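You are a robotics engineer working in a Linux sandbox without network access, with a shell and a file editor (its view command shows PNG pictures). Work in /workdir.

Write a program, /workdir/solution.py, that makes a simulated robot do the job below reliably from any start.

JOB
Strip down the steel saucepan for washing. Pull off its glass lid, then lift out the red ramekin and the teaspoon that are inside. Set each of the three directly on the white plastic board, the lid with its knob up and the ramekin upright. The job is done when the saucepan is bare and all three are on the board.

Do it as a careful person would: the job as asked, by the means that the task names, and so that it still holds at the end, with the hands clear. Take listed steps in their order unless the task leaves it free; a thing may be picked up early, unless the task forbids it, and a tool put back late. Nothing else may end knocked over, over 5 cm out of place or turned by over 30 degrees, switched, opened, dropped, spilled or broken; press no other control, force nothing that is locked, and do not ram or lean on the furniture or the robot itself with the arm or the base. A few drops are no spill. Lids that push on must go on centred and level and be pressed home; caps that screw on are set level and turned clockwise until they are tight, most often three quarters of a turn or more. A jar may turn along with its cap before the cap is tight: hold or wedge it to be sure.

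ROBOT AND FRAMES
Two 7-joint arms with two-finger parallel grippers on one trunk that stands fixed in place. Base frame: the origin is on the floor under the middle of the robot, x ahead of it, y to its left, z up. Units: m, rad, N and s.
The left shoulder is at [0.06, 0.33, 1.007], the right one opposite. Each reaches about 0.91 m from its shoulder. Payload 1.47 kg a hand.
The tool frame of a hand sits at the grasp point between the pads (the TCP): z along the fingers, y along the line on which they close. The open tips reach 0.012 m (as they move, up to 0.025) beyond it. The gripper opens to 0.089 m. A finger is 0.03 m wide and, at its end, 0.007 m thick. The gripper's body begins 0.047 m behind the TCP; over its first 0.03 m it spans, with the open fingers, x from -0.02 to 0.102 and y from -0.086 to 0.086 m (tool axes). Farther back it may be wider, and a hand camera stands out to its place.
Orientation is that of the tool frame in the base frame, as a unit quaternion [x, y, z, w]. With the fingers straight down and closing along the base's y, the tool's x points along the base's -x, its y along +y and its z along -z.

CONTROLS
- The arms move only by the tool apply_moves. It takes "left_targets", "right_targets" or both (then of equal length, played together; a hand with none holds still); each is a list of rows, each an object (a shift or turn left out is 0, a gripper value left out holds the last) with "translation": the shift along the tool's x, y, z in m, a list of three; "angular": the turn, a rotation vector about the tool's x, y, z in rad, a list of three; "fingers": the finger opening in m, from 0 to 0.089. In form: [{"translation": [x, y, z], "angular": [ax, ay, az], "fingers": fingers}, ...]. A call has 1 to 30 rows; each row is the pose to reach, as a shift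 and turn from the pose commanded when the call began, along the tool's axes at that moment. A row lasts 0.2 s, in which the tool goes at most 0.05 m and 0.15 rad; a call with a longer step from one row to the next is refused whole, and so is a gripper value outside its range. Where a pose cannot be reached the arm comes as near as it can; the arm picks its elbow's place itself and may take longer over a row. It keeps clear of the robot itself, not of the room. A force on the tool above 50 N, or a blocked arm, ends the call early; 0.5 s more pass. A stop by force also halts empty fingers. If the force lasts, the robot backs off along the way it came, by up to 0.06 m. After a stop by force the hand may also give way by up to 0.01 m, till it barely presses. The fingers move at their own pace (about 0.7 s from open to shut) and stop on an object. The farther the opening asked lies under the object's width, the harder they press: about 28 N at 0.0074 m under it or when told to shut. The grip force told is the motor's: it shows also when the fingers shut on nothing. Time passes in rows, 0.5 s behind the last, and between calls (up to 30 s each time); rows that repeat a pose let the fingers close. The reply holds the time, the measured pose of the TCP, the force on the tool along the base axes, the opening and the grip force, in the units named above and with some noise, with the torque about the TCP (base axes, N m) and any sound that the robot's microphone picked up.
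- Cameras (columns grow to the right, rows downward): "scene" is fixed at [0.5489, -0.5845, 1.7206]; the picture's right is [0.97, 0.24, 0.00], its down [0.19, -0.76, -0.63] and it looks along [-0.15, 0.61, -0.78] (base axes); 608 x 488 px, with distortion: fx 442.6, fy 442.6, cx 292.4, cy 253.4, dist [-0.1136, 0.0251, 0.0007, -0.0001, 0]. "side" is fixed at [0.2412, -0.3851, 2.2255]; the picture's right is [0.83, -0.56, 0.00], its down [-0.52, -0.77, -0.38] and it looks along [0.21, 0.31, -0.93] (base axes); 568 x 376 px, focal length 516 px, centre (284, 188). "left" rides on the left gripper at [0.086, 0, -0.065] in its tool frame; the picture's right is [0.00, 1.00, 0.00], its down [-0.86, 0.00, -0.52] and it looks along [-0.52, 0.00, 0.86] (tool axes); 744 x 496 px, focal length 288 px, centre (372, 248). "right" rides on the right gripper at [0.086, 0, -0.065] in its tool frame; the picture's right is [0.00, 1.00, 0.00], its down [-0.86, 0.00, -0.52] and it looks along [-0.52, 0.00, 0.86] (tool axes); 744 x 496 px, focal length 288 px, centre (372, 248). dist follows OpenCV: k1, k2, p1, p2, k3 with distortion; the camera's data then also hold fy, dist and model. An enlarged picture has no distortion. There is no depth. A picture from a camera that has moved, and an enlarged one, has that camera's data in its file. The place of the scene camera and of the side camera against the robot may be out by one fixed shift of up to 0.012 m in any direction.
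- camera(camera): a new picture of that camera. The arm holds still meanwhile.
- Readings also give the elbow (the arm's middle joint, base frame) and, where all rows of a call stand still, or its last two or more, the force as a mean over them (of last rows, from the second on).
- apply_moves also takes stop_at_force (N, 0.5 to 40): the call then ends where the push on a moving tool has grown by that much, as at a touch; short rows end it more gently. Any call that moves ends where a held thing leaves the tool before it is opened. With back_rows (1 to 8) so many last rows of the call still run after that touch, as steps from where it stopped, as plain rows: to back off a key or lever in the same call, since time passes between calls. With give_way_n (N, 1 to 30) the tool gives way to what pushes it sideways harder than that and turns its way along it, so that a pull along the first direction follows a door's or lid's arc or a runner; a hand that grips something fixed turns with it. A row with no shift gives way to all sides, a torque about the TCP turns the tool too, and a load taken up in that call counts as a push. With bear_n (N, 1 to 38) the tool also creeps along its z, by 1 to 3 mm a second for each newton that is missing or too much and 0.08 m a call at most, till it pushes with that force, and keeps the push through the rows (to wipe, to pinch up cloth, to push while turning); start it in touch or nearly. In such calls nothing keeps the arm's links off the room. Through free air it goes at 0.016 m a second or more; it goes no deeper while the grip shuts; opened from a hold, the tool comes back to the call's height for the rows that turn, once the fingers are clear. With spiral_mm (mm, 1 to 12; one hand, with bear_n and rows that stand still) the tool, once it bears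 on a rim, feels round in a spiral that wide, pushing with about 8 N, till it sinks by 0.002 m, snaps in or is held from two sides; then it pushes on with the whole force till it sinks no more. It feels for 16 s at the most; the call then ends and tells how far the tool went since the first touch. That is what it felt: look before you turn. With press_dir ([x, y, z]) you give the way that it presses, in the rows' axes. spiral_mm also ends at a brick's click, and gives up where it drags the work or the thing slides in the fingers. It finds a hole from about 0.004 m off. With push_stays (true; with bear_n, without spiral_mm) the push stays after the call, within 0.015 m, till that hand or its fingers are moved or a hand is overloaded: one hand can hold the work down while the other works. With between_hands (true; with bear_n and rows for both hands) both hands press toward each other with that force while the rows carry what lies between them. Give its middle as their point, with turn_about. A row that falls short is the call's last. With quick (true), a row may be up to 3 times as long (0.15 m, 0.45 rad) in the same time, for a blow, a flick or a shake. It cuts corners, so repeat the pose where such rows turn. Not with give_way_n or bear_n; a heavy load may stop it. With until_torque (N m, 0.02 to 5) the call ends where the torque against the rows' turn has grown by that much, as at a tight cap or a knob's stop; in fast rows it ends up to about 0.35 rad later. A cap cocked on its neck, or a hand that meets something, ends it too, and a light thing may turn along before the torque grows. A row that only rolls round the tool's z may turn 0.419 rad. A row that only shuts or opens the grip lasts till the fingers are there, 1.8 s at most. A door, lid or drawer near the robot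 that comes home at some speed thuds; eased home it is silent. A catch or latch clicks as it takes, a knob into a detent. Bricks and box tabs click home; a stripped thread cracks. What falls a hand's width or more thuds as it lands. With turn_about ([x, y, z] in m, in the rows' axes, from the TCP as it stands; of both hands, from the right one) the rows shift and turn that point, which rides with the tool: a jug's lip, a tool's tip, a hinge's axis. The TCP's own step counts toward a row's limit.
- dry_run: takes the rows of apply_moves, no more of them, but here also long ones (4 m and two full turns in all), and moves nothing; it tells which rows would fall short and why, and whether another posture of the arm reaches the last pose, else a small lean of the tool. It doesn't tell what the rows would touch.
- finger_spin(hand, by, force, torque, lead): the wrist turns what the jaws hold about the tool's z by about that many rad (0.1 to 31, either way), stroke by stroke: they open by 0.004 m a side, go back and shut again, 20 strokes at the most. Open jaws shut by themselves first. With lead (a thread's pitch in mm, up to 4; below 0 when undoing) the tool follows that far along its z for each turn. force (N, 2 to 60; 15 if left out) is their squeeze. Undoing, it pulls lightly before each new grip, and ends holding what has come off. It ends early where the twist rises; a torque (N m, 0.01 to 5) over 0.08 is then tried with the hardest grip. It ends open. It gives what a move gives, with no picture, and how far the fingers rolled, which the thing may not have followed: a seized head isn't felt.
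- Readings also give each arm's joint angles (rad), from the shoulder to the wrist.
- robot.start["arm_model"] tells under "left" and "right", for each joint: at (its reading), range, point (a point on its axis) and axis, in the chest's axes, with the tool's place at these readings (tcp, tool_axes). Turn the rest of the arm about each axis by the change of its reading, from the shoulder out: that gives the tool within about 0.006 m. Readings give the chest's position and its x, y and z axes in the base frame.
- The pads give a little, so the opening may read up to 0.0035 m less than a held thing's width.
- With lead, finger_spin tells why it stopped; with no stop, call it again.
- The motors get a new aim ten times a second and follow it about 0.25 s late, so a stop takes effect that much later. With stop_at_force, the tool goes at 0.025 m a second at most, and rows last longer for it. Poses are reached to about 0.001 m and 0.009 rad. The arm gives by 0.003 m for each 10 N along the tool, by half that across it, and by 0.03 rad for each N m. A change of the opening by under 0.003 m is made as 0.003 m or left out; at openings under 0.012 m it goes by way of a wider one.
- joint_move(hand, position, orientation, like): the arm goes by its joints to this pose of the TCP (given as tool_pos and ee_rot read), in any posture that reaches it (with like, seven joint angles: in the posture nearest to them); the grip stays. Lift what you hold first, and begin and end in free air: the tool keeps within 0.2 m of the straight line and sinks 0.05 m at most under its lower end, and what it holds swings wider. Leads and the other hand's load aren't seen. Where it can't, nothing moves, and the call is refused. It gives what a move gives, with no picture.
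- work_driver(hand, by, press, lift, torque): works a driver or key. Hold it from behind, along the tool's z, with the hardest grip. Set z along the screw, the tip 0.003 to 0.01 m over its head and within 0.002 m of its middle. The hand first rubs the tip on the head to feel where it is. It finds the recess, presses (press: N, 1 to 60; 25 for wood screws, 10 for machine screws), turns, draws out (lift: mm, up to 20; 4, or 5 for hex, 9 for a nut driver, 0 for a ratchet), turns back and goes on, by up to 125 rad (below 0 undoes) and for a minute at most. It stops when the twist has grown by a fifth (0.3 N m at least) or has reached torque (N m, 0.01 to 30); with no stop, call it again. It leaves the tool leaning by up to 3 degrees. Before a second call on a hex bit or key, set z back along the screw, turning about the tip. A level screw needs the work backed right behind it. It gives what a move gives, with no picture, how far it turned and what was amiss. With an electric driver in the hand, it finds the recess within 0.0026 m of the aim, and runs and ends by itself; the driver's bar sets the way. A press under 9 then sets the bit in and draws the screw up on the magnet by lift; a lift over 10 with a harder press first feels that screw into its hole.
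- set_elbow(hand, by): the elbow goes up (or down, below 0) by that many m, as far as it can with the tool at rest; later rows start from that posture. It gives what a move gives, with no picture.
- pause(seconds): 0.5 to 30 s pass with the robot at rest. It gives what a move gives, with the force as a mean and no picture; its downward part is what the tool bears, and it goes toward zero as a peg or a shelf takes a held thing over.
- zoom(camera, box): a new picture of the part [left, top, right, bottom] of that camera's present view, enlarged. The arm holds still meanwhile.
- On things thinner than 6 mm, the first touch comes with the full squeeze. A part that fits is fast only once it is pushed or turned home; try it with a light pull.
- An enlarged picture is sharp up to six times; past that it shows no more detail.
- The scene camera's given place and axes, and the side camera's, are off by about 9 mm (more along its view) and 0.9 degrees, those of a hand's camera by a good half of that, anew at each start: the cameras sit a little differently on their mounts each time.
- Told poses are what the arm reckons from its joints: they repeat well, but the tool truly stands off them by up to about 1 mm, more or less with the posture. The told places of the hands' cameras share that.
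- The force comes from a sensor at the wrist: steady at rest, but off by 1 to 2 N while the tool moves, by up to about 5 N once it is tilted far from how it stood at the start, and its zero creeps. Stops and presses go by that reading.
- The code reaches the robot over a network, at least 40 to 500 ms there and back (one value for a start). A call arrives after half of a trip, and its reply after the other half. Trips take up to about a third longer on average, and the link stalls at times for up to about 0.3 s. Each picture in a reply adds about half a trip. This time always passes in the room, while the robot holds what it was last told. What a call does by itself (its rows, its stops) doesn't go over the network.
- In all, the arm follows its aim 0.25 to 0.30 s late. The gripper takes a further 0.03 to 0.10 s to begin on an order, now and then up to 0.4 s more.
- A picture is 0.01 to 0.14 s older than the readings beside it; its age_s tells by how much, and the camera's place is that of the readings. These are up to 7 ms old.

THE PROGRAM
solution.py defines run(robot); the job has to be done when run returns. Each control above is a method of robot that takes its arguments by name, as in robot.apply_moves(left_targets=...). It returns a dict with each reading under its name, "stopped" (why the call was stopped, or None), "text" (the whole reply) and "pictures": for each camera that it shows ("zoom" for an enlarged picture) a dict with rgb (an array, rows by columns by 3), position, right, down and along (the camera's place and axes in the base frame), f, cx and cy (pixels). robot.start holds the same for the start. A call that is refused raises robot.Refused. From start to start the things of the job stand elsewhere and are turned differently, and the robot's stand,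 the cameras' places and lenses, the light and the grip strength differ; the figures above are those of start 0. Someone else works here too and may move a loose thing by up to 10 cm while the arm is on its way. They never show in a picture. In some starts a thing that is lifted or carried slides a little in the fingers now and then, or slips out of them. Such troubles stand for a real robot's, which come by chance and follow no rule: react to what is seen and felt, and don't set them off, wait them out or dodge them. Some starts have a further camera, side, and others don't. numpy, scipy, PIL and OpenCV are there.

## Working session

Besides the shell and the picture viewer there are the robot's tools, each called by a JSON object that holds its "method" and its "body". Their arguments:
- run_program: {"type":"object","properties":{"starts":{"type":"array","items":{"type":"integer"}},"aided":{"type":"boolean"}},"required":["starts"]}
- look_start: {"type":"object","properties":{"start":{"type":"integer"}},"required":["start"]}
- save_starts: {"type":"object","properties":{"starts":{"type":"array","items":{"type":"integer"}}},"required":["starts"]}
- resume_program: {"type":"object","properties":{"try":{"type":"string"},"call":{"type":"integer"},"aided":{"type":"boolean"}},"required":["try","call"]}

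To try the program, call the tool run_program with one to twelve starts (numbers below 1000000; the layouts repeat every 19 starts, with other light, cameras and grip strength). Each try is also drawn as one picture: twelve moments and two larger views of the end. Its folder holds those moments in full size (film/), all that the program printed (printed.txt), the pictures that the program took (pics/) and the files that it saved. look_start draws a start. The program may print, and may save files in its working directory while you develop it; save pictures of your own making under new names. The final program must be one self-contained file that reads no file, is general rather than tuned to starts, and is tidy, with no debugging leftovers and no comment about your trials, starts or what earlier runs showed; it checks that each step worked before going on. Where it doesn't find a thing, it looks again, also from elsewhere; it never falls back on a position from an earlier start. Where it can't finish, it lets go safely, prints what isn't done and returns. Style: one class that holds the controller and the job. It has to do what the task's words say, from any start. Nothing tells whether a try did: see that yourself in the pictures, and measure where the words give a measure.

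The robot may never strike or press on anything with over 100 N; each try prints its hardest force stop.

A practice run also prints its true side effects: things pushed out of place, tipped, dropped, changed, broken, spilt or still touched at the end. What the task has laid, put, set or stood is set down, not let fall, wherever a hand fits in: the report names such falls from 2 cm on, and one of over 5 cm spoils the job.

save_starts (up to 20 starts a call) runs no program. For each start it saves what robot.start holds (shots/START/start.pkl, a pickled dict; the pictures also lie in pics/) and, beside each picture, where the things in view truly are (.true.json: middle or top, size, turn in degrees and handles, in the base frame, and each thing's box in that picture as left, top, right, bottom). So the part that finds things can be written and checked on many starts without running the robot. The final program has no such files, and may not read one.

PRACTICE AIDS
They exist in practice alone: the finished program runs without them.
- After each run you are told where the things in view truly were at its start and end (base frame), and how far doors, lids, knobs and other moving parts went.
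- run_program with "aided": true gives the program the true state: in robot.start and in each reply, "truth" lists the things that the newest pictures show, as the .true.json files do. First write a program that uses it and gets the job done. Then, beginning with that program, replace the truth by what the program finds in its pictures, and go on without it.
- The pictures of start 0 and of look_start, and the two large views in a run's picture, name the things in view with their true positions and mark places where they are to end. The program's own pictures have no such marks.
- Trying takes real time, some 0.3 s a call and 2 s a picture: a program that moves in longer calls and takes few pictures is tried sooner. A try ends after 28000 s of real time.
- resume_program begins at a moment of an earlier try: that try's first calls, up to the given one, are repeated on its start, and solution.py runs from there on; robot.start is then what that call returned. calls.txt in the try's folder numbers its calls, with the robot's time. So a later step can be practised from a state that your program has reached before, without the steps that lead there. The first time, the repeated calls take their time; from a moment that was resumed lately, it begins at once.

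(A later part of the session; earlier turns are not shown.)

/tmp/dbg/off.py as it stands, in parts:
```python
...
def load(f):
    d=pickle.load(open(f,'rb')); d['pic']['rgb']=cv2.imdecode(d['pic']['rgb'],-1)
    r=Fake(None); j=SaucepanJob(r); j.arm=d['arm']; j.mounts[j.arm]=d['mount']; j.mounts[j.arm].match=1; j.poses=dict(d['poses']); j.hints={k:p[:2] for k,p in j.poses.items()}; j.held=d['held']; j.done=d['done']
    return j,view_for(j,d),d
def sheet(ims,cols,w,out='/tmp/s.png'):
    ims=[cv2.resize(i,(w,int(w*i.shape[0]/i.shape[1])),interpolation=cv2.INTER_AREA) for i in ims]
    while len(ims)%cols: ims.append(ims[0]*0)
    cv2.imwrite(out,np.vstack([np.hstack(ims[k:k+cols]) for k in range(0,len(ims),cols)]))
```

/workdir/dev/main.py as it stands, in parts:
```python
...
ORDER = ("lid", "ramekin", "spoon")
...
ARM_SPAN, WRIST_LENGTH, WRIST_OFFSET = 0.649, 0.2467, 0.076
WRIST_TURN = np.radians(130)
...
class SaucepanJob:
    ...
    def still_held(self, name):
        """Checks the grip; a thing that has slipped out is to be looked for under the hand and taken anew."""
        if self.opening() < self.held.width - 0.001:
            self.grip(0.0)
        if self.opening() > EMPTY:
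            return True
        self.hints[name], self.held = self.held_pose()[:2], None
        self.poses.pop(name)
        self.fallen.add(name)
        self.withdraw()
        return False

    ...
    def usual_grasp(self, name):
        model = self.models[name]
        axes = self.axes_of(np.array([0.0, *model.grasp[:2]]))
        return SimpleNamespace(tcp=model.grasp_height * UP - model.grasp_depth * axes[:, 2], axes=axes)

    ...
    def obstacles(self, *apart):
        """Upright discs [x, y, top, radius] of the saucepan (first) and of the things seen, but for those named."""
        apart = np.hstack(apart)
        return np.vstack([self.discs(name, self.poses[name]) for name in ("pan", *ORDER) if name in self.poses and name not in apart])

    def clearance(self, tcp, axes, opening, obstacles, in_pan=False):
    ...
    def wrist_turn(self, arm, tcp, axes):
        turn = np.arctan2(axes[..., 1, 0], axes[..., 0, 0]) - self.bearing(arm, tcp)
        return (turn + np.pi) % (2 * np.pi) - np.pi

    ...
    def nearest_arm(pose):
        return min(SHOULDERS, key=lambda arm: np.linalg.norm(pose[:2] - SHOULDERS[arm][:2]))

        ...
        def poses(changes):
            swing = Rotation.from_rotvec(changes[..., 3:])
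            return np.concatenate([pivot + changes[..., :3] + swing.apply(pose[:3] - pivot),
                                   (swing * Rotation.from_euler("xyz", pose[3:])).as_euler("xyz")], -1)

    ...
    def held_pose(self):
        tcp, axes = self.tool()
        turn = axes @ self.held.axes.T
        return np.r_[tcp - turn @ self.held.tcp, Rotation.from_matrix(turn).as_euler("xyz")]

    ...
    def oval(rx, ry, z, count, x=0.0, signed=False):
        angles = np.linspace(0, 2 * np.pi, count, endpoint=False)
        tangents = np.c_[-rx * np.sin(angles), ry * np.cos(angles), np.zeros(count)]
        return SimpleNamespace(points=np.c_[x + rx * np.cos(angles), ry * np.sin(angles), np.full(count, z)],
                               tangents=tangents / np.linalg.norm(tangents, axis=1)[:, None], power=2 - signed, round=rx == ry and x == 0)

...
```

{"method": "run_program", "body": {"starts": [67,62,66], "aided": true}}

```text
start 67: the program ran to its end; ended at 434 s after 244 calls; force stops 0; side effects: none; picture: runs/028_start67/film.png
truly, at the start (base frame, m): saucepan lid middle [0.512, 0.3, 1.015], turned -90.0 degrees; plastic board middle [0.435, -0.177, 0.906], turned 4.0 degrees; ramekin middle [0.537, 0.3, 0.928], turned -90.0 degrees; teaspoon middle [0.483, 0.298, 0.912], turned -89.0 degrees; saucepan middle [0.512, 0.217, 0.949], turned -90.0 degrees
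truly, at the end (base frame, m): saucepan lid middle [0.392, -0.18, 0.941], turned -139.0 degrees; plastic board middle [0.436, -0.178, 0.906], turned 3.0 degrees; ramekin middle [0.537, 0.3, 0.928], turned -90.0 degrees; teaspoon middle [0.483, 0.298, 0.912], turned -89.0 degrees; wire clamp bow middle [0.742, -0.017, 1.021], slid to 0.0015 (shut 0.0, open 0.009); wooden jar lid middle [0.75, -0.05, 1.021], turned to -0.0 degrees (shut 0.0, open 125.0); heap of mustard middle [0.695, -0.106, 0.927]; wire clamp lever middle [0.741, -0.013, 0.982], turned to -0.0 degrees (shut 0.0, open 155.0); little mustard dish middle [0.695, -0.107, 0.918], turned -97.0 degrees; clip-top mustard jar middle [0.75, -0.049, 0.957], turned -76.0 degrees; frankfurter sausage middle [0.75, -0.153, 0.927]; hot dog bun middle [0.756, -0.16, 0.931]; burlap cloth middle [0.764, -0.071, 0.901], its own corners [[0.567, 0.036, 0.901], [0.717, -0.291, 0.901], [0.962, -0.178, 0.901], [0.815, 0.15, 0.901]], 100% lying open; saucepan middle [0.512, 0.217, 0.949], turned -90.0 degrees
truly, parts that move: cutlery drawer slides from 0 (shut) to 340 (open) mm: 0 at the start, 0 to 0 on the way, 0 at the end; wire clamp bow slides from 0 (shut) to 9 (open) mm: 1.5 at the start, 1.5 to 1.5 on the way, 1.5 at the end; wooden jar lid turns from 0 (shut) to 125 (open) degrees: -0 at the start, -0 to -0 on the way, -0 at the end; wire clamp lever turns from 0 (shut) to 155 (open) degrees: -0 at the start, -0 to -0 on the way, -0 at the end; wire clamp loop turns from 0 (shut) to 235 (open) degrees: -0.5 at the start, -0.5 to -0.5 on the way, -0.5 at the end; hob power key slides from 0 (shut) to 2 (open) mm: -0 at the start, -0 to -0 on the way, -0 at the end
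none [-92, -92, -92] (0.695, -0.107)
(0.044, 0.017) [-94, -94, -94] (0.695, -0.107)
(-0.044, 0.017) [-94, -94, -94] (0.695, -0.107)
(0.044, -0.017) [-95, -95, -95] (0.695, -0.107)
(-0.044, -0.017) [-95, -95, -95] (0.695, -0.107)
(0.044, 0.0) [-95, -95, -95] (0.695, -0.107)
(0.0, 0.0) [-95, -95, -95] (0.695, -0.107)
(0.044, 0.022) [-97, -97, -97] (0.695, -0.107)
(-0.044, 0.0) [-97, -97, -97] (0.695, -0.107)

start 62: the program ran to its end; ended at 366 s after 233 calls; force stops 0; side effects: none; picture: runs/028_start62/film.png
truly, at the start (base frame, m): saucepan lid middle [0.513, 0.25, 1.015], turned -90.0 degrees; plastic board middle [0.442, -0.241, 0.906], turned -5.0 degrees; ramekin middle [0.538, 0.25, 0.928], turned -90.0 degrees; teaspoon middle [0.483, 0.248, 0.912], turned -89.0 degrees; saucepan middle [0.513, 0.167, 0.949], turned -90.0 degrees; wire clamp bow middle [0.742, -0.067, 1.021], slid to 0.0015 (shut 0.0, open 0.009); wooden jar lid middle [0.75, -0.1, 1.021], turned to -0.0 degrees (shut 0.0, open 125.0); heap of mustard middle [0.695, -0.156, 0.927]; little mustard dish middle [0.695, -0.157, 0.918], turned -92.0 degrees; wire clamp lever middle [0.741, -0.063, 0.982], turned to -0.0 degrees (shut 0.0, open 155.0); utensil drawer middle [0.506, -0.2, 0.768], slid to 0.0 (shut 0.0, open 0.34); clip-top mustard jar middle [0.75, -0.099, 0.957], turned -76.0 degrees
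truly, at the end (base frame, m): saucepan lid middle [0.397, -0.237, 0.941], turned -150.0 degrees; plastic board middle [0.442, -0.241, 0.906], turned -5.0 degrees; ramekin middle [0.538, 0.25, 0.928], turned -90.0 degrees; teaspoon middle [0.483, 0.248, 0.912], turned -89.0 degrees; wooden jar lid middle [0.75, -0.1, 1.021], turned to -0.0 degrees (shut 0.0, open 125.0); wire clamp bow middle [0.742, -0.067, 1.021], slid to 0.0015 (shut 0.0, open 0.009); wire clamp lever middle [0.741, -0.063, 0.982], turned to -0.0 degrees (shut 0.0, open 155.0); heap of mustard middle [0.709, -0.155, 0.927]; little mustard dish middle [0.709, -0.155, 0.918], turned 57.0 degrees; clip-top mustard jar middle [0.75, -0.099, 0.957], turned -76.0 degrees; frankfurter sausage middle [0.75, -0.203, 0.927]; hot dog bun middle [0.756, -0.21, 0.931]; burlap cloth middle [0.764, -0.121, 0.901], its own corners [[0.567, -0.014, 0.901], [0.717, -0.341, 0.901], [0.962, -0.228, 0.901], [0.815, 0.1, 0.901]], 100% lying open; saucepan middle [0.513, 0.167, 0.949], turned -90.0 degrees
truly, parts that move: wire clamp bow slides from 0 (shut) to 9 (open) mm: 1.5 at the start, 1.5 to 1.5 on the way, 1.5 at the end; wooden jar lid turns from 0 (shut) to 125 (open) degrees: -0 at the start, -0 to -0 on the way, -0 at the end; wire clamp lever turns from 0 (shut) to 155 (open) degrees: -0 at the start, -0 to -0 on the way, -0 at the end; utensil drawer slides from 0 (shut) to 340 (open) mm: 0 at the start, 0 to 0 on the way, 0 at the end; cutlery drawer slides from 0 (shut) to 340 (open) mm: 0 at the start, 0 to 0 on the way, 0 at the end; hob power key slides from 0 (shut) to 2 (open) mm: -0 at the start, -0 to -0 on the way, -0 at the end; wire clamp loop turns from 0 (shut) to 235 (open) degrees: -0.5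 at the start, -0.5 to -0.5 on the way, -0.5 at the end
none [-92, -92, -92] (0.695, -0.157)
(0.044, 0.017) [19, -103, 121] (0.713, -0.154)
(-0.044, 0.017) [79, -45, -173] (0.709, -0.156)
(0.044, -0.017) [-155, 72, -57] (0.703, -0.16)
(-0.044, -0.017) [45, -85, 152] (0.71, -0.151)
(0.044, 0.0) [67, -53, 172] (0.709, -0.156)
(0.0, 0.0) [-165, 66, -65] (0.707, -0.156)
(0.044, 0.022) [-59, 176, 40] (0.712, -0.16)
(-0.044, 0.0) [-30, -161, 71] (0.709, -0.154)

start 66: the program ran to its end; ended at 370 s after 244 calls; force stops 0; side effects: none; picture: runs/028_start66/film.png
truly, at the start (base frame, m): saucepan lid middle [0.563, 0.3, 1.015], turned -90.0 degrees; plastic board middle [0.499, -0.137, 0.906], turned 179.0 degrees; ramekin middle [0.588, 0.3, 0.928], turned -90.0 degrees; teaspoon middle [0.533, 0.298, 0.912], turned -89.0 degrees
truly, at the end (base frame, m): saucepan lid middle [0.454, -0.135, 0.941], turned -145.0 degrees; plastic board middle [0.501, -0.139, 0.906], turned 179.0 degrees; ramekin middle [0.588, 0.3, 0.928], turned -90.0 degrees; teaspoon middle [0.533, 0.298, 0.912], turned -89.0 degrees; wire clamp bow middle [0.792, -0.017, 1.021], slid to 0.0015 (shut 0.0, open 0.009); wooden jar lid middle [0.8, -0.05, 1.021], turned to -0.0 degrees (shut 0.0, open 125.0); wire clamp loop middle [0.792, -0.018, 1.005], turned to -0.5 degrees (shut 0.0, open 235.0); wire clamp lever middle [0.791, -0.013, 0.982], turned to -0.0 degrees (shut 0.0, open 155.0); heap of mustard middle [0.744, -0.107, 0.927]; little mustard dish middle [0.744, -0.107, 0.918], turned -103.0 degrees; clip-top mustard jar middle [0.8, -0.049, 0.957], turned -76.0 degrees; frankfurter sausage middle [0.8, -0.153, 0.927]; hot dog bun middle [0.806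, -0.16, 0.931]; burlap cloth middle [0.814, -0.071, 0.901], its own corners [[0.617, 0.036, 0.901], [0.767, -0.291, 0.901], [1.012, -0.178, 0.901], [0.865, 0.15, 0.901]], 100% lying open; saucepan middle [0.563, 0.217, 0.949], turned -90.0 degrees; utensil drawer middle [0.556, -0.15, 0.768], slid to 0.0 (shut 0.0, open 0.34)
truly, parts that move: cutlery drawer slides from 0 (shut) to 340 (open) mm: 0 at the start, 0 to 0 on the way, 0 at the end; wire clamp bow slides from 0 (shut) to 9 (open) mm: 1.5 at the start, 1.5 to 1.5 on the way, 1.5 at the end; wooden jar lid turns from 0 (shut) to 125 (open) degrees: -0 at the start, -0 to -0 on the way, -0 at the end; wire clamp lever turns from 0 (shut) to 155 (open) degrees: -0 at the start, -0 to -0 on the way, -0 at the end; utensil drawer slides from 0 (shut) to 340 (open) mm: 0 at the start, 0 to 0 on the way, 0 at the end; wire clamp loop turns from 0 (shut) to 235 (open) degrees: -0.5 at the start, -0.5 to -0.5 on the way, -0.5 at the end
none [-92, -92, -92] (0.745, -0.107)
(0.044, 0.017) [-94, -94, -94] (0.745, -0.107)
(-0.044, 0.017) [-94, -94, -94] (0.745, -0.107)
(0.044, -0.017) [-95, -95, -95] (0.745, -0.107)
(-0.044, -0.017) [-99, -99, -99] (0.744, -0.107)
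(0.044, 0.0) [-101, -101, -101] (0.744, -0.107)
(0.0, 0.0) [-101, -101, -101] (0.744, -0.107)
(0.044, 0.022) [-103, -103, -103] (0.744, -0.107)
(-0.044, 0.0) [-103, -103, -103] (0.744, -0.107)
```

```bash
cd /workdir; awk 'length>130{print NR": "length": "$0}' dev/main.py; cut -d' ' -f1,2,4 runs/026_start69/calls.txt | sed -n 52,80p | tr '\n' ';'; ls runs/026_start69/pics | grep png | tr '\n' ' '
```

```text
250: 132:         carriers = [(name, grasp, arm)] + [(other, self.usual_grasp(other), self.nearest_arm(self.poses["pan"])) for other in later]
302: 134:         return np.vstack([self.discs(name, self.poses[name]) for name in ("pan", *ORDER) if name in self.poses and name not in apart])
327: 138:         return np.minimum(ARM_SPAN - np.hypot(along, across - WRIST_OFFSET), 0.1 * (WRIST_TURN - np.abs(self.wrist_turn(arm, tcp, axes))))
759: 134:                 edges=[self.oval(0.0885, 0.0885, 0.092, 90), self.oval(0.0835, 0.0835, 0.087, 90), self.oval(0.082, 0.082, 0.006, 90),
763: 135:                 discs=np.array([(0, 0, PAN_TOP - COUNTER, PAN_OUTSIDE)] + [(x, 0, 0.097, 0.016) for x in np.arange(0.1, 0.25, 0.02)])),
766: 133:                 cell=0.002, turns=np.zeros(1), bases=[LID_SEAT, COUNTER + 0.045, BOARD_TOP], slack=[0.01, 0.01, 0.01, 0.05, 0.05, 0],
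767: 142:                 contrast=10, least_score=0.35, least_match=0.5, look_height=0.35, discs=np.array([(0, 0, 0.035, 0.09), (0, 0, 0.059, 0.022)]),
780: 136:                 discs=np.array([(-0.047, 0, 0.015, 0.022), (-0.01, 0, 0.012, 0.01), (0.025, 0, 0.012, 0.01), (0.062, 0, 0.012, 0.008)]),
799: 138:                                tangents=tangents / np.linalg.norm(tangents, axis=1)[:, None], power=2 - signed, round=rx == ry and x == 0)
803: 136:         return SimpleNamespace(points=np.vstack([edge.points for edge in edges]), tangents=np.vstack([edge.tangents for edge in edges]),
52 91.2 apply_moves;53 92.5 joint_move;54 94.3 apply_moves;55 94.5 camera;56 96.8 joint_move;57 96.8 camera;58 102.7 apply_moves;59 102.8 camera;60 104.9 apply_moves;61 106.2 apply_moves;62 110.8 apply_moves;63 110.9 camera;64 112.6 apply_moves;65 113.6 apply_moves;66 116.7 joint_move;67 118.4 apply_moves;68 118.4 camera;69 121.4 joint_move;70 121.5 camera;71 126.2 apply_moves;72 126.3 camera;73 129.2 apply_moves;74 130.4 apply_moves;75 135.1 apply_moves;76 135.2 camera;77 136.0 apply_moves;78 140.1 apply_moves;79 141.3 apply_moves;80 142.7 apply_moves;000_left.png 000_right.png 000_scene.png 000_side.png 002_scene.png 004_left.png 005_scene.png 007_left.png 010_left.png 012_left.png 017_left.png 024_left.png 026_left.png 038_left.png 040_left.png 043_left.png 048_left.png 054_left.png 057_left.png 068_left.png 071_left.png 074_left.png 079_left.png 085_left.png 087_left.png 090_left.png 095_left.png 103_left.png 106_left.png 116_left.png 
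```

```bash
cd /workdir; python3 - <<'E'
s=open('dev/main.py').read()
def rep(a,b):
    global s
    assert s.count(a)==1,a; s=s.replace(a,b)
rep('''        carriers = [(name, grasp, arm)] + [(other, self.usual_grasp(other), self.nearest_arm(self.poses["pan"])) for other in later]
''','''        carriers = [(name, grasp, arm)]
        carriers += [(other, self.usual_grasp(other), self.nearest_arm(self.poses["pan"])) for other in later]
''')
rep('''        apart = np.hstack(apart)
        return np.vstack([self.discs(name, self.poses[name]) for name in ("pan", *ORDER) if name in self.poses and name not in apart])
''','''        names = [name for name in ("pan", *ORDER) if name in self.poses and name not in np.hstack(apart)]
        return np.vstack([self.discs(name, self.poses[name]) for name in names])
''')
rep('''        return np.minimum(ARM_SPAN - np.hypot(along, across - WRIST_OFFSET), 0.1 * (WRIST_TURN - np.abs(self.wrist_turn(arm, tcp, axes))))
''','''        return np.minimum(ARM_SPAN - np.hypot(along, across - WRIST_OFFSET),
                          0.1 * (WRIST_TURN - np.abs(self.wrist_turn(arm, tcp, axes))))
''')
rep('''self.oval(0.0835, 0.0835, 0.087, 90), self.oval(0.082, 0.082, 0.006, 90),
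''','''self.oval(0.0835, 0.0835, 0.087, 90),
                       self.oval(0.082, 0.082, 0.006, 90),
''')
rep('''PAN_OUTSIDE)] + [(x, 0, 0.097''','''PAN_OUTSIDE)]
                               + [(x, 0, 0.097''')
rep('''BOARD_TOP], slack=[0.01, 0.01, 0.01, 0.05, 0.05, 0],
                contrast=10, least_score=0.35, least_match=0.5, look_height=0.35, discs=''','''BOARD_TOP],
                slack=[0.01, 0.01, 0.01, 0.05, 0.05, 0], contrast=10, least_score=0.35, least_match=0.5, look_height=0.35,
                discs=''')
rep('''(-0.01, 0, 0.012, 0.01), (0.025''','''(-0.01, 0, 0.012, 0.01),
                                (0.025''')
rep('''[:, None], power=2 - signed, round=rx''','''[:, None],
                               power=2 - signed, round=rx''')
rep('''for edge in edges]), tangents=np.vstack([edge.tangents for edge in edges]),
                               power=edges[0].power, round=edges[0].round)''','''for edge in edges]),
                               tangents=np.vstack([edge.tangents for edge in edges]),
                               power=edges[0].power, round=edges[0].round)''')
rep('''        self.hints[name], self.held = self.held_pose()[:2], None
''','''        print(f"The {name} slipped out of the fingers.")
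        self.hints[name], self.held = self.held_pose()[:2], None
''')
open('dev/main.py','w').write(s)
import cv2,numpy as np
ims=[cv2.resize(cv2.imread(f'runs/026_start69/pics/{n}_left.png'),(496,330),interpolation=cv2.INTER_AREA) for n in ('071','074','079','087','090','095')]
cv2.imwrite('/tmp/s.png',np.vstack([np.hstack(ims[:3]),np.hstack(ims[3:])]))
E
cp dev/main.py solution.py; python3 -c "
import sys; sys.path.insert(0,'dev')
from off import *
j,v,d=load('runs/025_start9/09_look_ramekin.pkl'); print(j.obstacles('ramekin').shape, j.obstacles('lid',[]).shape, j.obstacles('lid',['ramekin','spoon']).shape)"
```

```text
(11, 4) (9, 4) (9, 4)
```

View /tmp/s.png

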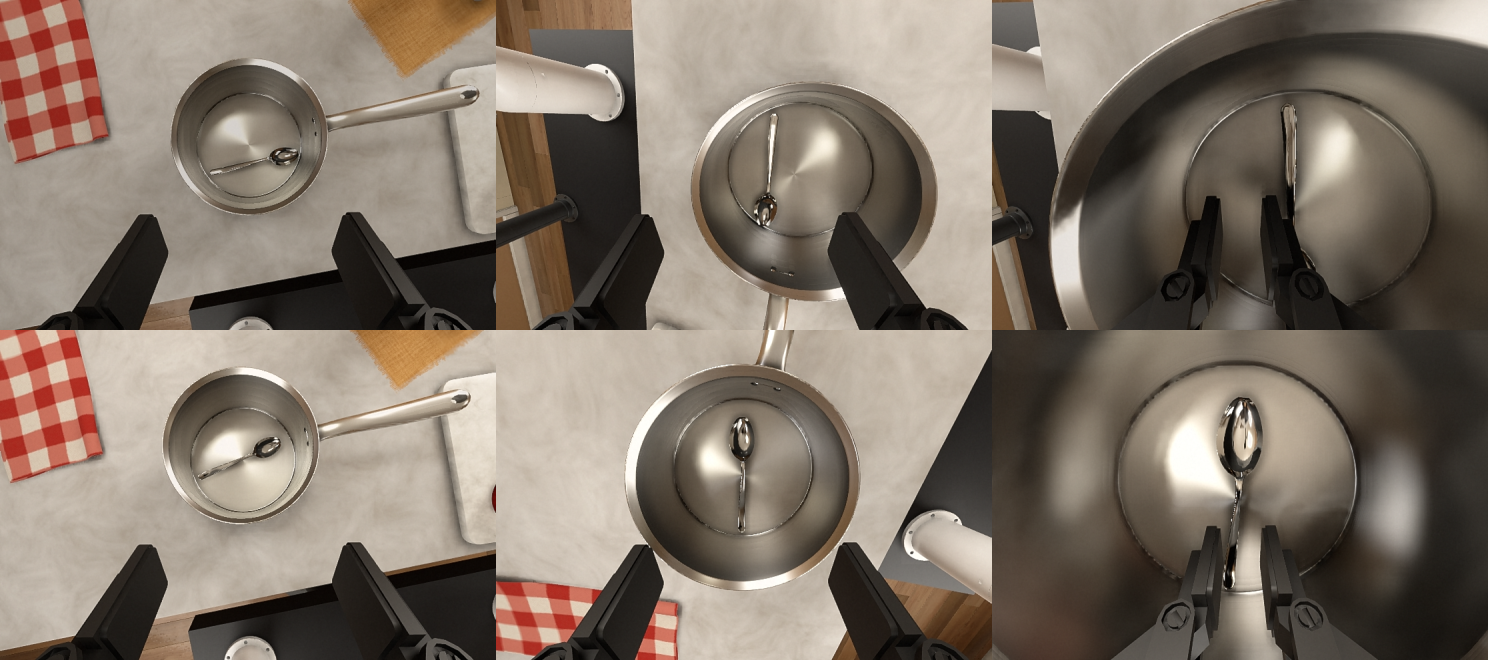

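{"method": "run_program", "body": {"starts": [74,75,76,77,78,79,80,1003,2024,31337,500004,777777]}}

```text
start 74: the program ran to its end; ended at 175 s after 94 calls; force stops 0; side effects: none; picture: runs/029_start74/film.png
truly, at the start (base frame, m): saucepan lid middle [0.563, 0.25, 1.015], turned -90.0 degrees; plastic board middle [0.493, -0.222, 0.906], turned 172.0 degrees; ramekin middle [0.588, 0.25, 0.928], turned -90.0 degrees; teaspoon middle [0.533, 0.248, 0.912], turned -89.0 degrees; saucepan middle [0.563, 0.167, 0.949], turned -90.0 degrees
truly, at the end (base frame, m): saucepan lid middle [0.535, -0.246, 0.941], turned -158.0 degrees; plastic board middle [0.493, -0.222, 0.906], turned 172.0 degrees; ramekin middle [0.381, -0.273, 0.934], turned -98.0 degrees; teaspoon middle [0.413, -0.132, 0.918], turned 4.0 degrees; heap of mustard middle [0.745, -0.156, 0.927]; wire clamp bow middle [0.792, -0.067, 1.021], slid to 0.0015 (shut 0.0, open 0.009); wooden jar lid middle [0.8, -0.1, 1.021], turned to -0.0 degrees (shut 0.0, open 125.0); little mustard dish middle [0.745, -0.157, 0.918], turned -94.0 degrees; wire clamp loop middle [0.792, -0.068, 1.005], turned to -0.5 degrees (shut 0.0, open 235.0); wire clamp lever middle [0.791, -0.063, 0.982], turned to -0.0 degrees (shut 0.0, open 155.0); clip-top mustard jar middle [0.8, -0.099, 0.957], turned -76.0 degrees; frankfurter sausage middle [0.8, -0.203, 0.927]; hot dog bun middle [0.806, -0.21, 0.931]
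truly, parts that move: cutlery drawer slides from 0 (shut) to 340 (open) mm: 0 at the start, 0 to 0 on the way, 0 at the end; wooden jar lid turns from 0 (shut) to 125 (open) degrees: -0 at the start, -0 to -0 on the way, -0 at the end; wire clamp bow slides from 0 (shut) to 9 (open) mm: 1.5 at the start, 1.5 to 1.5 on the way, 1.5 at the end; wire clamp lever turns from 0 (shut) to 155 (open) degrees: -0 at the start, -0 to -0 on the way, -0 at the end; utensil drawer slides from 0 (shut) to 340 (open) mm: 0 at the start, 0 to 0 on the way, 0 at the end; wire clamp loop turns from 0 (shut) to 235 (open) degrees: -0.5 at the start, -0.5 to -0.5 on the way, -0.5 at the end; hob power key slides from 0 (shut) to 2 (open) mm: -0 at the start, -0 to -0 on the way, -0 at the end
Done: the saucepan is bare, and lid, ramekin and teaspoon are on the board.

start 75: the program ran to its end; ended at 193 s after 94 calls; force stops 0; side effects: none; picture: runs/029_start75/film.png
truly, at the start (base frame, m): saucepan lid middle [0.513, 0.25, 1.015], turned -90.0 degrees; plastic board middle [0.456, -0.202, 0.906], turned -179.0 degrees; ramekin middle [0.538, 0.25, 0.928], turned -90.0 degrees; teaspoon middle [0.483, 0.248, 0.912], turned -89.0 degrees; saucepan middle [0.513, 0.167, 0.949], turned -90.0 degrees; wire clamp bow middle [0.742, -0.067, 1.021], slid to 0.0015 (shut 0.0, open 0.009); wooden jar lid middle [0.75, -0.1, 1.021], turned to -0.0 degrees (shut 0.0, open 125.0); heap of mustard middle [0.695, -0.156, 0.927]; little mustard dish middle [0.695, -0.157, 0.918], turned -92.0 degrees; wire clamp lever middle [0.741, -0.063, 0.982], turned to -0.0 degrees (shut 0.0, open 155.0)
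truly, at the end (base frame, m): saucepan lid middle [0.495, -0.216, 0.941], turned -109.0 degrees; plastic board middle [0.456, -0.202, 0.906], turned -179.0 degrees; ramekin middle [0.351, -0.271, 0.934], turned -106.0 degrees; teaspoon middle [0.374, -0.124, 0.918], turned -161.0 degrees; wire clamp bow middle [0.742, -0.067, 1.021], slid to 0.0015 (shut 0.0, open 0.009); wooden jar lid middle [0.75, -0.1, 1.021], turned to -0.0 degrees (shut 0.0, open 125.0); heap of mustard middle [0.695, -0.156, 0.927]; wire clamp loop middle [0.742, -0.068, 1.005], turned to -0.5 degrees (shut 0.0, open 235.0); little mustard dish middle [0.695, -0.157, 0.918], turned -94.0 degrees; wire clamp lever middle [0.741, -0.063, 0.982], turned to -0.0 degrees (shut 0.0, open 155.0); clip-top mustard jar middle [0.75, -0.099, 0.957], turned -76.0 degrees; frankfurter sausage middle [0.75, -0.203, 0.927]; hot dog bun middle [0.756, -0.21, 0.931]; burlap cloth middle [0.764, -0.121, 0.901], its own corners [[0.567, -0.014, 0.901], [0.717, -0.341, 0.901], [0.962, -0.228, 0.901], [0.815, 0.1, 0.901]], 100% lying open; saucepan middle [0.513, 0.167, 0.949], turned -90.0 degrees
truly, parts that move: wire clamp bow slides from 0 (shut) to 9 (open) mm: 1.5 at the start, 1.5 to 1.5 on the way, 1.5 at the end; wooden jar lid turns from 0 (shut) to 125 (open) degrees: -0 at the start, -0 to -0 on the way, -0 at the end; wire clamp lever turns from 0 (shut) to 155 (open) degrees: -0 at the start, -0 to -0 on the way, -0 at the end; cutlery drawer slides from 0 (shut) to 340 (open) mm: 0 at the start, 0 to 0 on the way, 0 at the end; utensil drawer slides from 0 (shut) to 340 (open) mm: 0 at the start, 0 to 0 on the way, 0 at the end; wire clamp loop turns from 0 (shut) to 235 (open) degrees: -0.5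 at the start, -0.5 to -0.5 on the way, -0.5 at the end; hob power key slides from 0 (shut) to 2 (open) mm: -0 at the start, -0 to -0 on the way, -0 at the end
Done: the saucepan is bare, and lid, ramekin and teaspoon are on the board.

start 76: the program ran to its end; ended at 153 s after 81 calls; force stops 0; side effects: none; picture: runs/029_start76/film.png
truly, at the start (base frame, m): saucepan lid middle [0.563, 0.25, 1.015], turned -90.0 degrees; plastic board middle [0.487, -0.167, 0.906], turned -6.0 degrees; ramekin middle [0.588, 0.25, 0.928], turned -90.0 degrees; teaspoon middle [0.533, 0.248, 0.912], turned -89.0 degrees
truly, at the end (base frame, m): saucepan lid middle [0.531, -0.182, 0.941], turned -112.0 degrees; plastic board middle [0.488, -0.168, 0.906], turned -7.0 degrees; ramekin middle [0.379, -0.218, 0.934], turned -53.0 degrees; teaspoon middle [0.405, -0.072, 0.918], turned -175.0 degrees; wire clamp bow middle [0.792, -0.067, 1.021], slid to 0.0015 (shut 0.0, open 0.009); wooden jar lid middle [0.8, -0.1, 1.021], turned to -0.0 degrees (shut 0.0, open 125.0); wire clamp loop middle [0.792, -0.068, 1.005], turned to -0.5 degrees (shut 0.0, open 235.0); heap of mustard middle [0.745, -0.157, 0.927]; little mustard dish middle [0.745, -0.157, 0.918], turned -97.0 degrees; wire clamp lever middle [0.791, -0.063, 0.982], turned to -0.0 degrees (shut 0.0, open 155.0); clip-top mustard jar middle [0.8, -0.099, 0.957], turned -76.0 degrees; utensil drawer middle [0.556, -0.2, 0.768], slid to 0.0 (shut 0.0, open 0.34); saucepan middle [0.563, 0.167, 0.949], turned -90.0 degrees; frankfurter sausage middle [0.8, -0.203, 0.927]; hot dog bun middle [0.806, -0.21, 0.931]
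truly, parts that move: cutlery drawer slides from 0 (shut) to 340 (open) mm: 0 at the start, 0 to 0 on the way, 0 at the end; wire clamp bow slides from 0 (shut) to 9 (open) mm: 1.5 at the start, 1.5 to 1.5 on the way, 1.5 at the end; wooden jar lid turns from 0 (shut) to 125 (open) degrees: -0 at the start, -0 to -0 on the way, -0 at the end; wire clamp lever turns from 0 (shut) to 155 (open) degrees: -0 at the start, -0 to -0 on the way, -0 at the end; wire clamp loop turns from 0 (shut) to 235 (open) degrees: -0.5 at the start, -0.5 to -0.5 on the way, -0.5 at the end; utensil drawer slides from 0 (shut) to 340 (open) mm: 0 at the start, 0 to 0 on the way, 0 at the end
Done: the saucepan is bare, and lid, ramekin and teaspoon are on the board.

start 77: the program ran to its end; ended at 159 s after 82 calls; force stops 0; side effects: none; picture: runs/029_start77/film.png
truly, at the start (base frame, m): saucepan lid middle [0.513, 0.25, 1.015], turned -90.0 degrees; plastic board middle [0.452, -0.179, 0.906], turned 177.0 degrees; ramekin middle [0.538, 0.25, 0.928], turned -90.0 degrees; teaspoon middle [0.483, 0.248, 0.912], turned -89.0 degrees; saucepan middle [0.513, 0.167, 0.949], turned -90.0 degrees
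truly, at the end (base frame, m): saucepan lid middle [0.491, -0.18, 0.941], turned -158.0 degrees; plastic board middle [0.453, -0.18, 0.906], turned 176.0 degrees; ramekin middle [0.354, -0.105, 0.934], turned -77.0 degrees; teaspoon middle [0.327, -0.223, 0.918], turned 50.0 degrees; wire clamp bow middle [0.742, -0.067, 1.021], slid to 0.0015 (shut 0.0, open 0.009); wooden jar lid middle [0.75, -0.1, 1.021], turned to -0.0 degrees (shut 0.0, open 125.0); wire clamp loop middle [0.742, -0.068, 1.005], turned to -0.5 degrees (shut 0.0, open 235.0); heap of mustard middle [0.695, -0.157, 0.927]; little mustard dish middle [0.694, -0.157, 0.918], turned -98.0 degrees; wire clamp lever middle [0.741, -0.063, 0.982], turned to -0.0 degrees (shut 0.0, open 155.0); clip-top mustard jar middle [0.75, -0.099, 0.957], turned -76.0 degrees; utensil drawer middle [0.506, -0.2, 0.768], slid to 0.0 (shut 0.0, open 0.34); frankfurter sausage middle [0.75, -0.203, 0.927]; saucepan middle [0.513, 0.167, 0.949], turned -90.0 degrees; hot dog bun middle [0.756, -0.21, 0.931]; burlap cloth middle [0.764, -0.121, 0.901], its own corners [[0.567, -0.014, 0.901], [0.717, -0.341, 0.901], [0.962, -0.228, 0.901], [0.815, 0.1, 0.901]], 100% lying open
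truly, parts that move: cutlery drawer slides from 0 (shut) to 340 (open) mm: 0 at the start, 0 to 0 on the way, 0 at the end; wire clamp bow slides from 0 (shut) to 9 (open) mm: 1.5 at the start, 1.5 to 1.5 on the way, 1.5 at the end; wooden jar lid turns from 0 (shut) to 125 (open) degrees: -0 at the start, -0 to -0 on the way, -0 at the end; wire clamp lever turns from 0 (shut) to 155 (open) degrees: -0 at the start, -0 to -0 on the way, -0 at the end; utensil drawer slides from 0 (shut) to 340 (open) mm: 0 at the start, 0 to 0 on the way, 0 at the end; wire clamp loop turns from 0 (shut) to 235 (open) degrees: -0.5 at the start, -0.5 to -0.5 on the way, -0.5 at the end
Done: the saucepan is bare, and lid, ramekin and teaspoon are on the board.

start 78: the program ran to its end; ended at 151 s after 81 calls; force stops 0; side effects: none; picture: runs/029_start78/film.png
truly, at the start (base frame, m): saucepan lid middle [0.563, 0.3, 1.015], turned -90.0 degrees; plastic board middle [0.464, -0.247, 0.905], turned -85.0 degrees; ramekin middle [0.588, 0.3, 0.928], turned -90.0 degrees; teaspoon middle [0.533, 0.298, 0.912], turned -89.0 degrees
truly, at the end (base frame, m): saucepan lid middle [0.452, -0.294, 0.94], turned -139.0 degrees; plastic board middle [0.464, -0.247, 0.905], turned -85.0 degrees; ramekin middle [0.394, -0.152, 0.934], turned -96.0 degrees; teaspoon middle [0.539, -0.152, 0.918], turned 108.0 degrees; heap of mustard middle [0.745, -0.107, 0.927]; little mustard dish middle [0.745, -0.107, 0.918], turned -91.0 degrees; wooden jar lid middle [0.8, -0.05, 1.021], turned to -0.0 degrees (shut 0.0, open 125.0); frankfurter sausage middle [0.8, -0.153, 0.927]
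truly, parts that move: cutlery drawer slides from 0 (shut) to 340 (open) mm: 0 at the start, 0 to 0 on the way, 0 at the end; utensil drawer slides from 0 (shut) to 340 (open) mm: 0 at the start, 0 to 0 on the way, 0 at the end; wooden jar lid turns from 0 (shut) to 125 (open) degrees: -0 at the start, -0 to -0 on the way, -0 at the end; wire clamp bow slides from 0 (shut) to 9 (open) mm: 1.5 at the start, 1.5 to 1.5 on the way, 1.5 at the end; wire clamp lever turns from 0 (shut) to 155 (open) degrees: -0 at the start, -0 to -0 on the way, -0 at the end; wire clamp loop turns from 0 (shut) to 235 (open) degrees: -0.3 at the start, -0.3 to -0.3 on the way, -0.3 at the end; hob power key slides from 0 (shut) to 2 (open) mm: -0 at the start, -0 to -0 on the way, -0 at the end
Done: the saucepan is bare, and lid, ramekin and teaspoon are on the board.

start 79: the program ran to its end; ended at 181 s after 81 calls; force stops 0; side effects: none; picture: runs/029_start79/film.png
truly, at the start (base frame, m): saucepan lid middle [0.563, 0.25, 1.015], turned -90.0 degrees; plastic board middle [0.487, -0.183, 0.906], turned 175.0 degrees; ramekin middle [0.588, 0.25, 0.928], turned -90.0 degrees; teaspoon middle [0.533, 0.248, 0.912], turned -89.0 degrees; saucepan middle [0.563, 0.167, 0.949], turned -90.0 degrees
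truly, at the end (base frame, m): saucepan lid middle [0.526, -0.198, 0.941], turned -111.0 degrees; plastic board middle [0.487, -0.184, 0.906], turned 175.0 degrees; ramekin middle [0.378, -0.238, 0.934], turned -74.0 degrees; teaspoon middle [0.403, -0.092, 0.918], turned -174.0 degrees; wire clamp bow middle [0.792, -0.067, 1.021], slid to 0.0015 (shut 0.0, open 0.009); heap of mustard middle [0.741, -0.157, 0.927]; wooden jar lid middle [0.8, -0.1, 1.021], turned to -0.0 degrees (shut 0.0, open 125.0); wire clamp loop middle [0.792, -0.068, 1.005], turned to -0.5 degrees (shut 0.0, open 235.0); little mustard dish middle [0.74, -0.157, 0.919], turned -111.0 degrees; wire clamp lever middle [0.791, -0.063, 0.982], turned to -0.0 degrees (shut 0.0, open 155.0); clip-top mustard jar middle [0.8, -0.099, 0.957], turned -76.0 degrees; frankfurter sausage middle [0.8, -0.203, 0.927]; saucepan middle [0.563, 0.167, 0.949], turned -90.0 degrees; hot dog bun middle [0.806, -0.21, 0.931]
truly, parts that move: cutlery drawer slides from 0 (shut) to 340 (open) mm: 0 at the start, 0 to 0 on the way, 0 at the end; wire clamp bow slides from 0 (shut) to 9 (open) mm: 1.5 at the start, 1.5 to 1.5 on the way, 1.5 at the end; wooden jar lid turns from 0 (shut) to 125 (open) degrees: -0 at the start, -0 to -0 on the way, -0 at the end; wire clamp lever turns from 0 (shut) to 155 (open) degrees: -0 at the start, -0 to -0 on the way, -0 at the end; utensil drawer slides from 0 (shut) to 340 (open) mm: 0 at the start, 0 to 0 on the way, 0 at the end; wire clamp loop turns from 0 (shut) to 235 (open) degrees: -0.5 at the start, -0.5 to -0.5 on the way, -0.5 at the end
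Done: the saucepan is bare, and lid, ramekin and teaspoon are on the board.

start 80: the program ran to its end; ended at 157 s after 82 calls; force stops 0; side effects: none; picture: runs/029_start80/film.png
truly, at the start (base frame, m): saucepan lid middle [0.513, 0.2, 1.015], turned -90.0 degrees; plastic board middle [0.42, -0.331, 0.905], turned 87.0 degrees; ramekin middle [0.538, 0.2, 0.928], turned -90.0 degrees; teaspoon middle [0.483, 0.198, 0.912], turned -89.0 degrees; saucepan middle [0.513, 0.117, 0.949], turned -90.0 degrees
truly, at the end (base frame, m): saucepan lid middle [0.394, -0.377, 0.94], turned -139.0 degrees; plastic board middle [0.42, -0.331, 0.905], turned 87.0 degrees; ramekin middle [0.484, -0.241, 0.934], turned -70.0 degrees; teaspoon middle [0.37, -0.214, 0.918], turned 136.0 degrees; heap of mustard middle [0.695, -0.207, 0.927]; little mustard dish middle [0.695, -0.207, 0.918], turned -91.0 degrees; wooden jar lid middle [0.75, -0.15, 1.021], turned to -0.0 degrees (shut 0.0, open 125.0); frankfurter sausage middle [0.75, -0.253, 0.927]; hot dog bun middle [0.756, -0.26, 0.931]; clip-top mustard jar middle [0.75, -0.149, 0.957], turned -76.0 degrees
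truly, parts that move: cutlery drawer slides from 0 (shut) to 340 (open) mm: 0 at the start, 0 to 0 on the way, 0 at the end; wire clamp bow slides from 0 (shut) to 9 (open) mm: 1.5 at the start, 1.5 to 1.5 on the way, 1.5 at the end; wooden jar lid turns from 0 (shut) to 125 (open) degrees: -0 at the start, -0 to -0 on the way, -0 at the end; wire clamp lever turns from 0 (shut) to 155 (open) degrees: -0 at the start, -0 to -0 on the way, -0 at the end; utensil drawer slides from 0 (shut) to 340 (open) mm: 0 at the start, 0 to 0 on the way, 0 at the end; hob power key slides from 0 (shut) to 2 (open) mm: -0 at the start, -0 to -0 on the way, -0 at the end
Done: the saucepan is bare, and lid, ramekin and teaspoon are on the board.

start 1003: the program ran to its end; ended at 197 s after 82 calls; force stops 0; side effects: none; picture: runs/029_start1003/film.png
truly, at the start (base frame, m): saucepan lid middle [0.613, 0.2, 1.015], turned -90.0 degrees; plastic board middle [0.508, -0.334, 0.905], turned -99.0 degrees; ramekin middle [0.638, 0.2, 0.928], turned -90.0 degrees; teaspoon middle [0.583, 0.198, 0.912], turned -89.0 degrees; saucepan middle [0.613, 0.117, 0.949], turned -90.0 degrees
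truly, at the end (base frame, m): saucepan lid middle [0.473, -0.375, 0.94], turned -141.0 degrees; plastic board middle [0.508, -0.334, 0.905], turned -99.0 degrees; ramekin middle [0.512, -0.232, 0.934], turned -84.0 degrees; teaspoon middle [0.428, -0.217, 0.918], turned 75.0 degrees; heap of mustard middle [0.795, -0.207, 0.927]; little mustard dish middle [0.795, -0.207, 0.918], turned -91.0 degrees; utensil drawer middle [0.606, -0.25, 0.768], slid to 0.0 (shut 0.0, open 0.34); wooden jar lid middle [0.85, -0.15, 1.021], turned to -0.0 degrees (shut 0.0, open 125.0)
truly, parts that move: cutlery drawer slides from 0 (shut) to 340 (open) mm: 0 at the start, 0 to 0 on the way, 0 at the end; utensil drawer slides from 0 (shut) to 340 (open) mm: 0 at the start, 0 to 0 on the way, 0 at the end; wooden jar lid turns from 0 (shut) to 125 (open) degrees: -0 at the start, -0 to -0 on the way, -0 at the end; wire clamp bow slides from 0 (shut) to 9 (open) mm: 1.5 at the start, 1.5 to 1.5 on the way, 1.5 at the end; wire clamp lever turns from 0 (shut) to 155 (open) degrees: -0 at the start, -0 to -0 on the way, -0 at the end; hob power key slides from 0 (shut) to 2 (open) mm: -0 at the start, -0 to -0 on the way, -0 at the end
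Done: the saucepan is bare, and lid, ramekin and teaspoon are on the board.

start 2024: the program ran to its end; ended at 181 s after 82 calls; force stops 0; side effects: none; picture: runs/029_start2024/film.png
truly, at the start (base frame, m): saucepan lid middle [0.513, 0.3, 1.015], turned -90.0 degrees; plastic board middle [0.435, -0.177, 0.906], turned 4.0 degrees; ramekin middle [0.538, 0.3, 0.928], turned -90.0 degrees; teaspoon middle [0.483, 0.298, 0.912], turned -89.0 degrees; wire clamp bow middle [0.742, -0.017, 1.021], slid to 0.0015 (shut 0.0, open 0.009); wooden jar lid middle [0.75, -0.05, 1.021], turned to -0.0 degrees (shut 0.0, open 125.0); heap of mustard middle [0.695, -0.106, 0.927]; little mustard dish middle [0.695, -0.107, 0.918], turned -92.0 degrees; wire clamp lever middle [0.741, -0.013, 0.982], turned to -0.0 degrees (shut 0.0, open 155.0)
truly, at the end (base frame, m): saucepan lid middle [0.477, -0.183, 0.941], turned -133.0 degrees; plastic board middle [0.435, -0.178, 0.906], turned 4.0 degrees; ramekin middle [0.338, -0.252, 0.934], turned -46.0 degrees; teaspoon middle [0.341, -0.1, 0.918], turned -164.0 degrees; heap of mustard middle [0.695, -0.106, 0.927]; wire clamp bow middle [0.742, -0.017, 1.021], slid to 0.0015 (shut 0.0, open 0.009); wooden jar lid middle [0.75, -0.05, 1.021], turned to -0.0 degrees (shut 0.0, open 125.0); little mustard dish middle [0.695, -0.107, 0.918], turned -96.0 degrees; wire clamp loop middle [0.742, -0.018, 1.005], turned to -0.5 degrees (shut 0.0, open 235.0); wire clamp lever middle [0.741, -0.013, 0.982], turned to -0.0 degrees (shut 0.0, open 155.0); clip-top mustard jar middle [0.75, -0.049, 0.957], turned -76.0 degrees; frankfurter sausage middle [0.75, -0.153, 0.927]; hot dog bun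 middle [0.756, -0.16, 0.931]
truly, parts that move: wire clamp bow slides from 0 (shut) to 9 (open) mm: 1.5 at the start, 1.5 to 1.5 on the way, 1.5 at the end; wooden jar lid turns from 0 (shut) to 125 (open) degrees: -0 at the start, -0 to -0 on the way, -0 at the end; wire clamp lever turns from 0 (shut) to 155 (open) degrees: -0 at the start, -0 to -0 on the way, -0 at the end; cutlery drawer slides from 0 (shut) to 340 (open) mm: 0 at the start, 0 to 0 on the way, 0 at the end; wire clamp loop turns from 0 (shut) to 235 (open) degrees: -0.5 at the start, -0.5 to -0.5 on the way, -0.5 at the end; hob power key slides from 0 (shut) to 2 (open) mm: -0 at the start, -0 to -0 on the way, -0 at the end
Done: the saucepan is bare, and lid, ramekin and teaspoon are on the board.

start 31337: the program ran to its end; ended at 156 s after 81 calls; force stops 0; side effects: none; picture: runs/029_start31337/film.png
truly, at the start (base frame, m): saucepan lid middle [0.513, 0.2, 1.015], turned -90.0 degrees; plastic board middle [0.437, -0.283, 0.906], turned 172.0 degrees; ramekin middle [0.538, 0.2, 0.928], turned -90.0 degrees; teaspoon middle [0.483, 0.198, 0.912], turned -89.0 degrees; saucepan middle [0.513, 0.117, 0.949], turned -90.0 degrees
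truly, at the end (base frame, m): saucepan lid middle [0.477, -0.307, 0.941], turned -146.0 degrees; plastic board middle [0.437, -0.283, 0.906], turned 172.0 degrees; ramekin middle [0.323, -0.333, 0.934], turned -98.0 degrees; teaspoon middle [0.353, -0.188, 0.918], turned 176.0 degrees; heap of mustard middle [0.695, -0.206, 0.927]; wooden jar lid middle [0.75, -0.15, 1.021], turned to -0.0 degrees (shut 0.0, open 125.0); little mustard dish middle [0.695, -0.207, 0.918], turned -96.0 degrees; wire clamp loop middle [0.742, -0.118, 1.005], turned to -0.5 degrees (shut 0.0, open 235.0); wire clamp lever middle [0.741, -0.113, 0.982], turned to -0.0 degrees (shut 0.0, open 155.0); clip-top mustard jar middle [0.75, -0.149, 0.957], turned -76.0 degrees; frankfurter sausage middle [0.75, -0.253, 0.927]; hot dog bun middle [0.756, -0.26, 0.931]
truly, parts that move: cutlery drawer slides from 0 (shut) to 340 (open) mm: 0 at the start, 0 to 0 on the way, 0 at the end; wooden jar lid turns from 0 (shut) to 125 (open) degrees: -0 at the start, -0 to -0 on the way, -0 at the end; wire clamp lever turns from 0 (shut) to 155 (open) degrees: -0 at the start, -0 to -0 on the way, -0 at the end; utensil drawer slides from 0 (shut) to 340 (open) mm: 0 at the start, 0 to 0 on the way, 0 at the end; hob power key slides from 0 (shut) to 2 (open) mm: -0 at the start, -0 to -0 on the way, -0 at the end; wire clamp loop turns from 0 (shut) to 235 (open) degrees: -0.5 at the start, -0.5 to -0.5 on the way, -0.5 at the end
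Done: the saucepan is bare, and lid, ramekin and teaspoon are on the board.

start 500004: the program ran to its end; ended at 138 s after 82 calls; force stops 0; side effects: none; picture: runs/029_start500004/film.png
truly, at the start (base frame, m): saucepan lid middle [0.563, 0.25, 1.015], turned -90.0 degrees; plastic board middle [0.487, -0.167, 0.906], turned -6.0 degrees; ramekin middle [0.588, 0.25, 0.928], turned -90.0 degrees; teaspoon middle [0.533, 0.248, 0.912], turned -89.0 degrees; saucepan middle [0.563, 0.167, 0.949], turned -90.0 degrees
truly, at the end (base frame, m): saucepan lid middle [0.529, -0.182, 0.941], turned -128.0 degrees; plastic board middle [0.488, -0.168, 0.906], turned -6.0 degrees; ramekin middle [0.379, -0.222, 0.934], turned -79.0 degrees; teaspoon middle [0.404, -0.075, 0.918], turned -175.0 degrees; wire clamp bow middle [0.792, -0.067, 1.021], slid to 0.0015 (shut 0.0, open 0.009); wooden jar lid middle [0.8, -0.1, 1.021], turned to -0.0 degrees (shut 0.0, open 125.0); wire clamp loop middle [0.792, -0.068, 1.005], turned to -0.5 degrees (shut 0.0, open 235.0); heap of mustard middle [0.745, -0.157, 0.927]; little mustard dish middle [0.745, -0.157, 0.918], turned -95.0 degrees; wire clamp lever middle [0.791, -0.063, 0.982], turned to -0.0 degrees (shut 0.0, open 155.0); clip-top mustard jar middle [0.8, -0.099, 0.957], turned -76.0 degrees; utensil drawer middle [0.556, -0.2, 0.768], slid to 0.0 (shut 0.0, open 0.34); saucepan middle [0.563, 0.167, 0.949], turned -90.0 degrees; frankfurter sausage middle [0.8, -0.203, 0.927]; hot dog bun middle [0.806, -0.21, 0.931]
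truly, parts that move: cutlery drawer slides from 0 (shut) to 340 (open) mm: 0 at the start, 0 to 0 on the way, 0 at the end; wooden jar lid turns from 0 (shut) to 125 (open) degrees: -0 at the start, -0 to -0 on the way, -0 at the end; wire clamp lever turns from 0 (shut) to 155 (open) degrees: -0 at the start, -0 to -0 on the way, -0 at the end; utensil drawer slides from 0 (shut) to 340 (open) mm: 0 at the start, 0 to 0 on the way, 0 at the end; wire clamp bow slides from 0 (shut) to 9 (open) mm: 1.5 at the start, 1.5 to 1.5 on the way, 1.5 at the end; wire clamp loop turns from 0 (shut) to 235 (open) degrees: -0.5 at the start, -0.5 to -0.5 on the way, -0.5 at the end
Done: the saucepan is bare, and lid, ramekin and teaspoon are on the board.

start 777777: the program ran to its end; ended at 167 s after 83 calls; force stops 0; side effects: none; picture: runs/029_start777777/film.png
truly, at the start (base frame, m): saucepan lid middle [0.512, 0.25, 1.015], turned -90.0 degrees; plastic board middle [0.432, -0.261, 0.905], turned -92.0 degrees; ramekin middle [0.537, 0.25, 0.928], turned -90.0 degrees; teaspoon middle [0.483, 0.248, 0.912], turned -89.0 degrees
truly, at the end (base frame, m): saucepan lid middle [0.448, -0.302, 0.94], turned -124.0 degrees; plastic board middle [0.432, -0.261, 0.905], turned -92.0 degrees; ramekin middle [0.503, -0.158, 0.934], turned -78.0 degrees; teaspoon middle [0.353, -0.165, 0.918], turned 85.0 degrees; heap of mustard middle [0.695, -0.156, 0.927]; little mustard dish middle [0.695, -0.157, 0.918], turned -91.0 degrees; wooden jar lid middle [0.75, -0.1, 1.021], turned to -0.0 degrees (shut 0.0, open 125.0); wire clamp lever middle [0.741, -0.063, 0.982], turned to -0.0 degrees (shut 0.0, open 155.0); clip-top mustard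 jar middle [0.75, -0.099, 0.957], turned -76.0 degrees; frankfurter sausage middle [0.75, -0.203, 0.927]; hot dog bun middle [0.756, -0.21, 0.931]
truly, parts that move: cutlery drawer slides from 0 (shut) to 340 (open) mm: 0 at the start, 0 to 0 on the way, 0 at the end; wooden jar lid turns from 0 (shut) to 125 (open) degrees: -0 at the start, -0 to -0 on the way, -0 at the end; wire clamp bow slides from 0 (shut) to 9 (open) mm: 1.5 at the start, 1.5 to 1.5 on the way, 1.5 at the end; utensil drawer slides from 0 (shut) to 340 (open) mm: 0 at the start, 0 to 0 on the way, 0 at the end; wire clamp lever turns from 0 (shut) to 155 (open) degrees: -0 at the start, -0 to -0 on the way, -0 at the end; wire clamp loop turns from 0 (shut) to 235 (open) degrees: -0.3 at the start, -0.3 to -0.3 on the way, -0.3 at the end; hob power key slides from 0 (shut) to 2 (open) mm: -0 at the start, -0 to -0 on the way, -0 at the end
Done: the saucepan is bare, and lid, ramekin and teaspoon are on the board.
```

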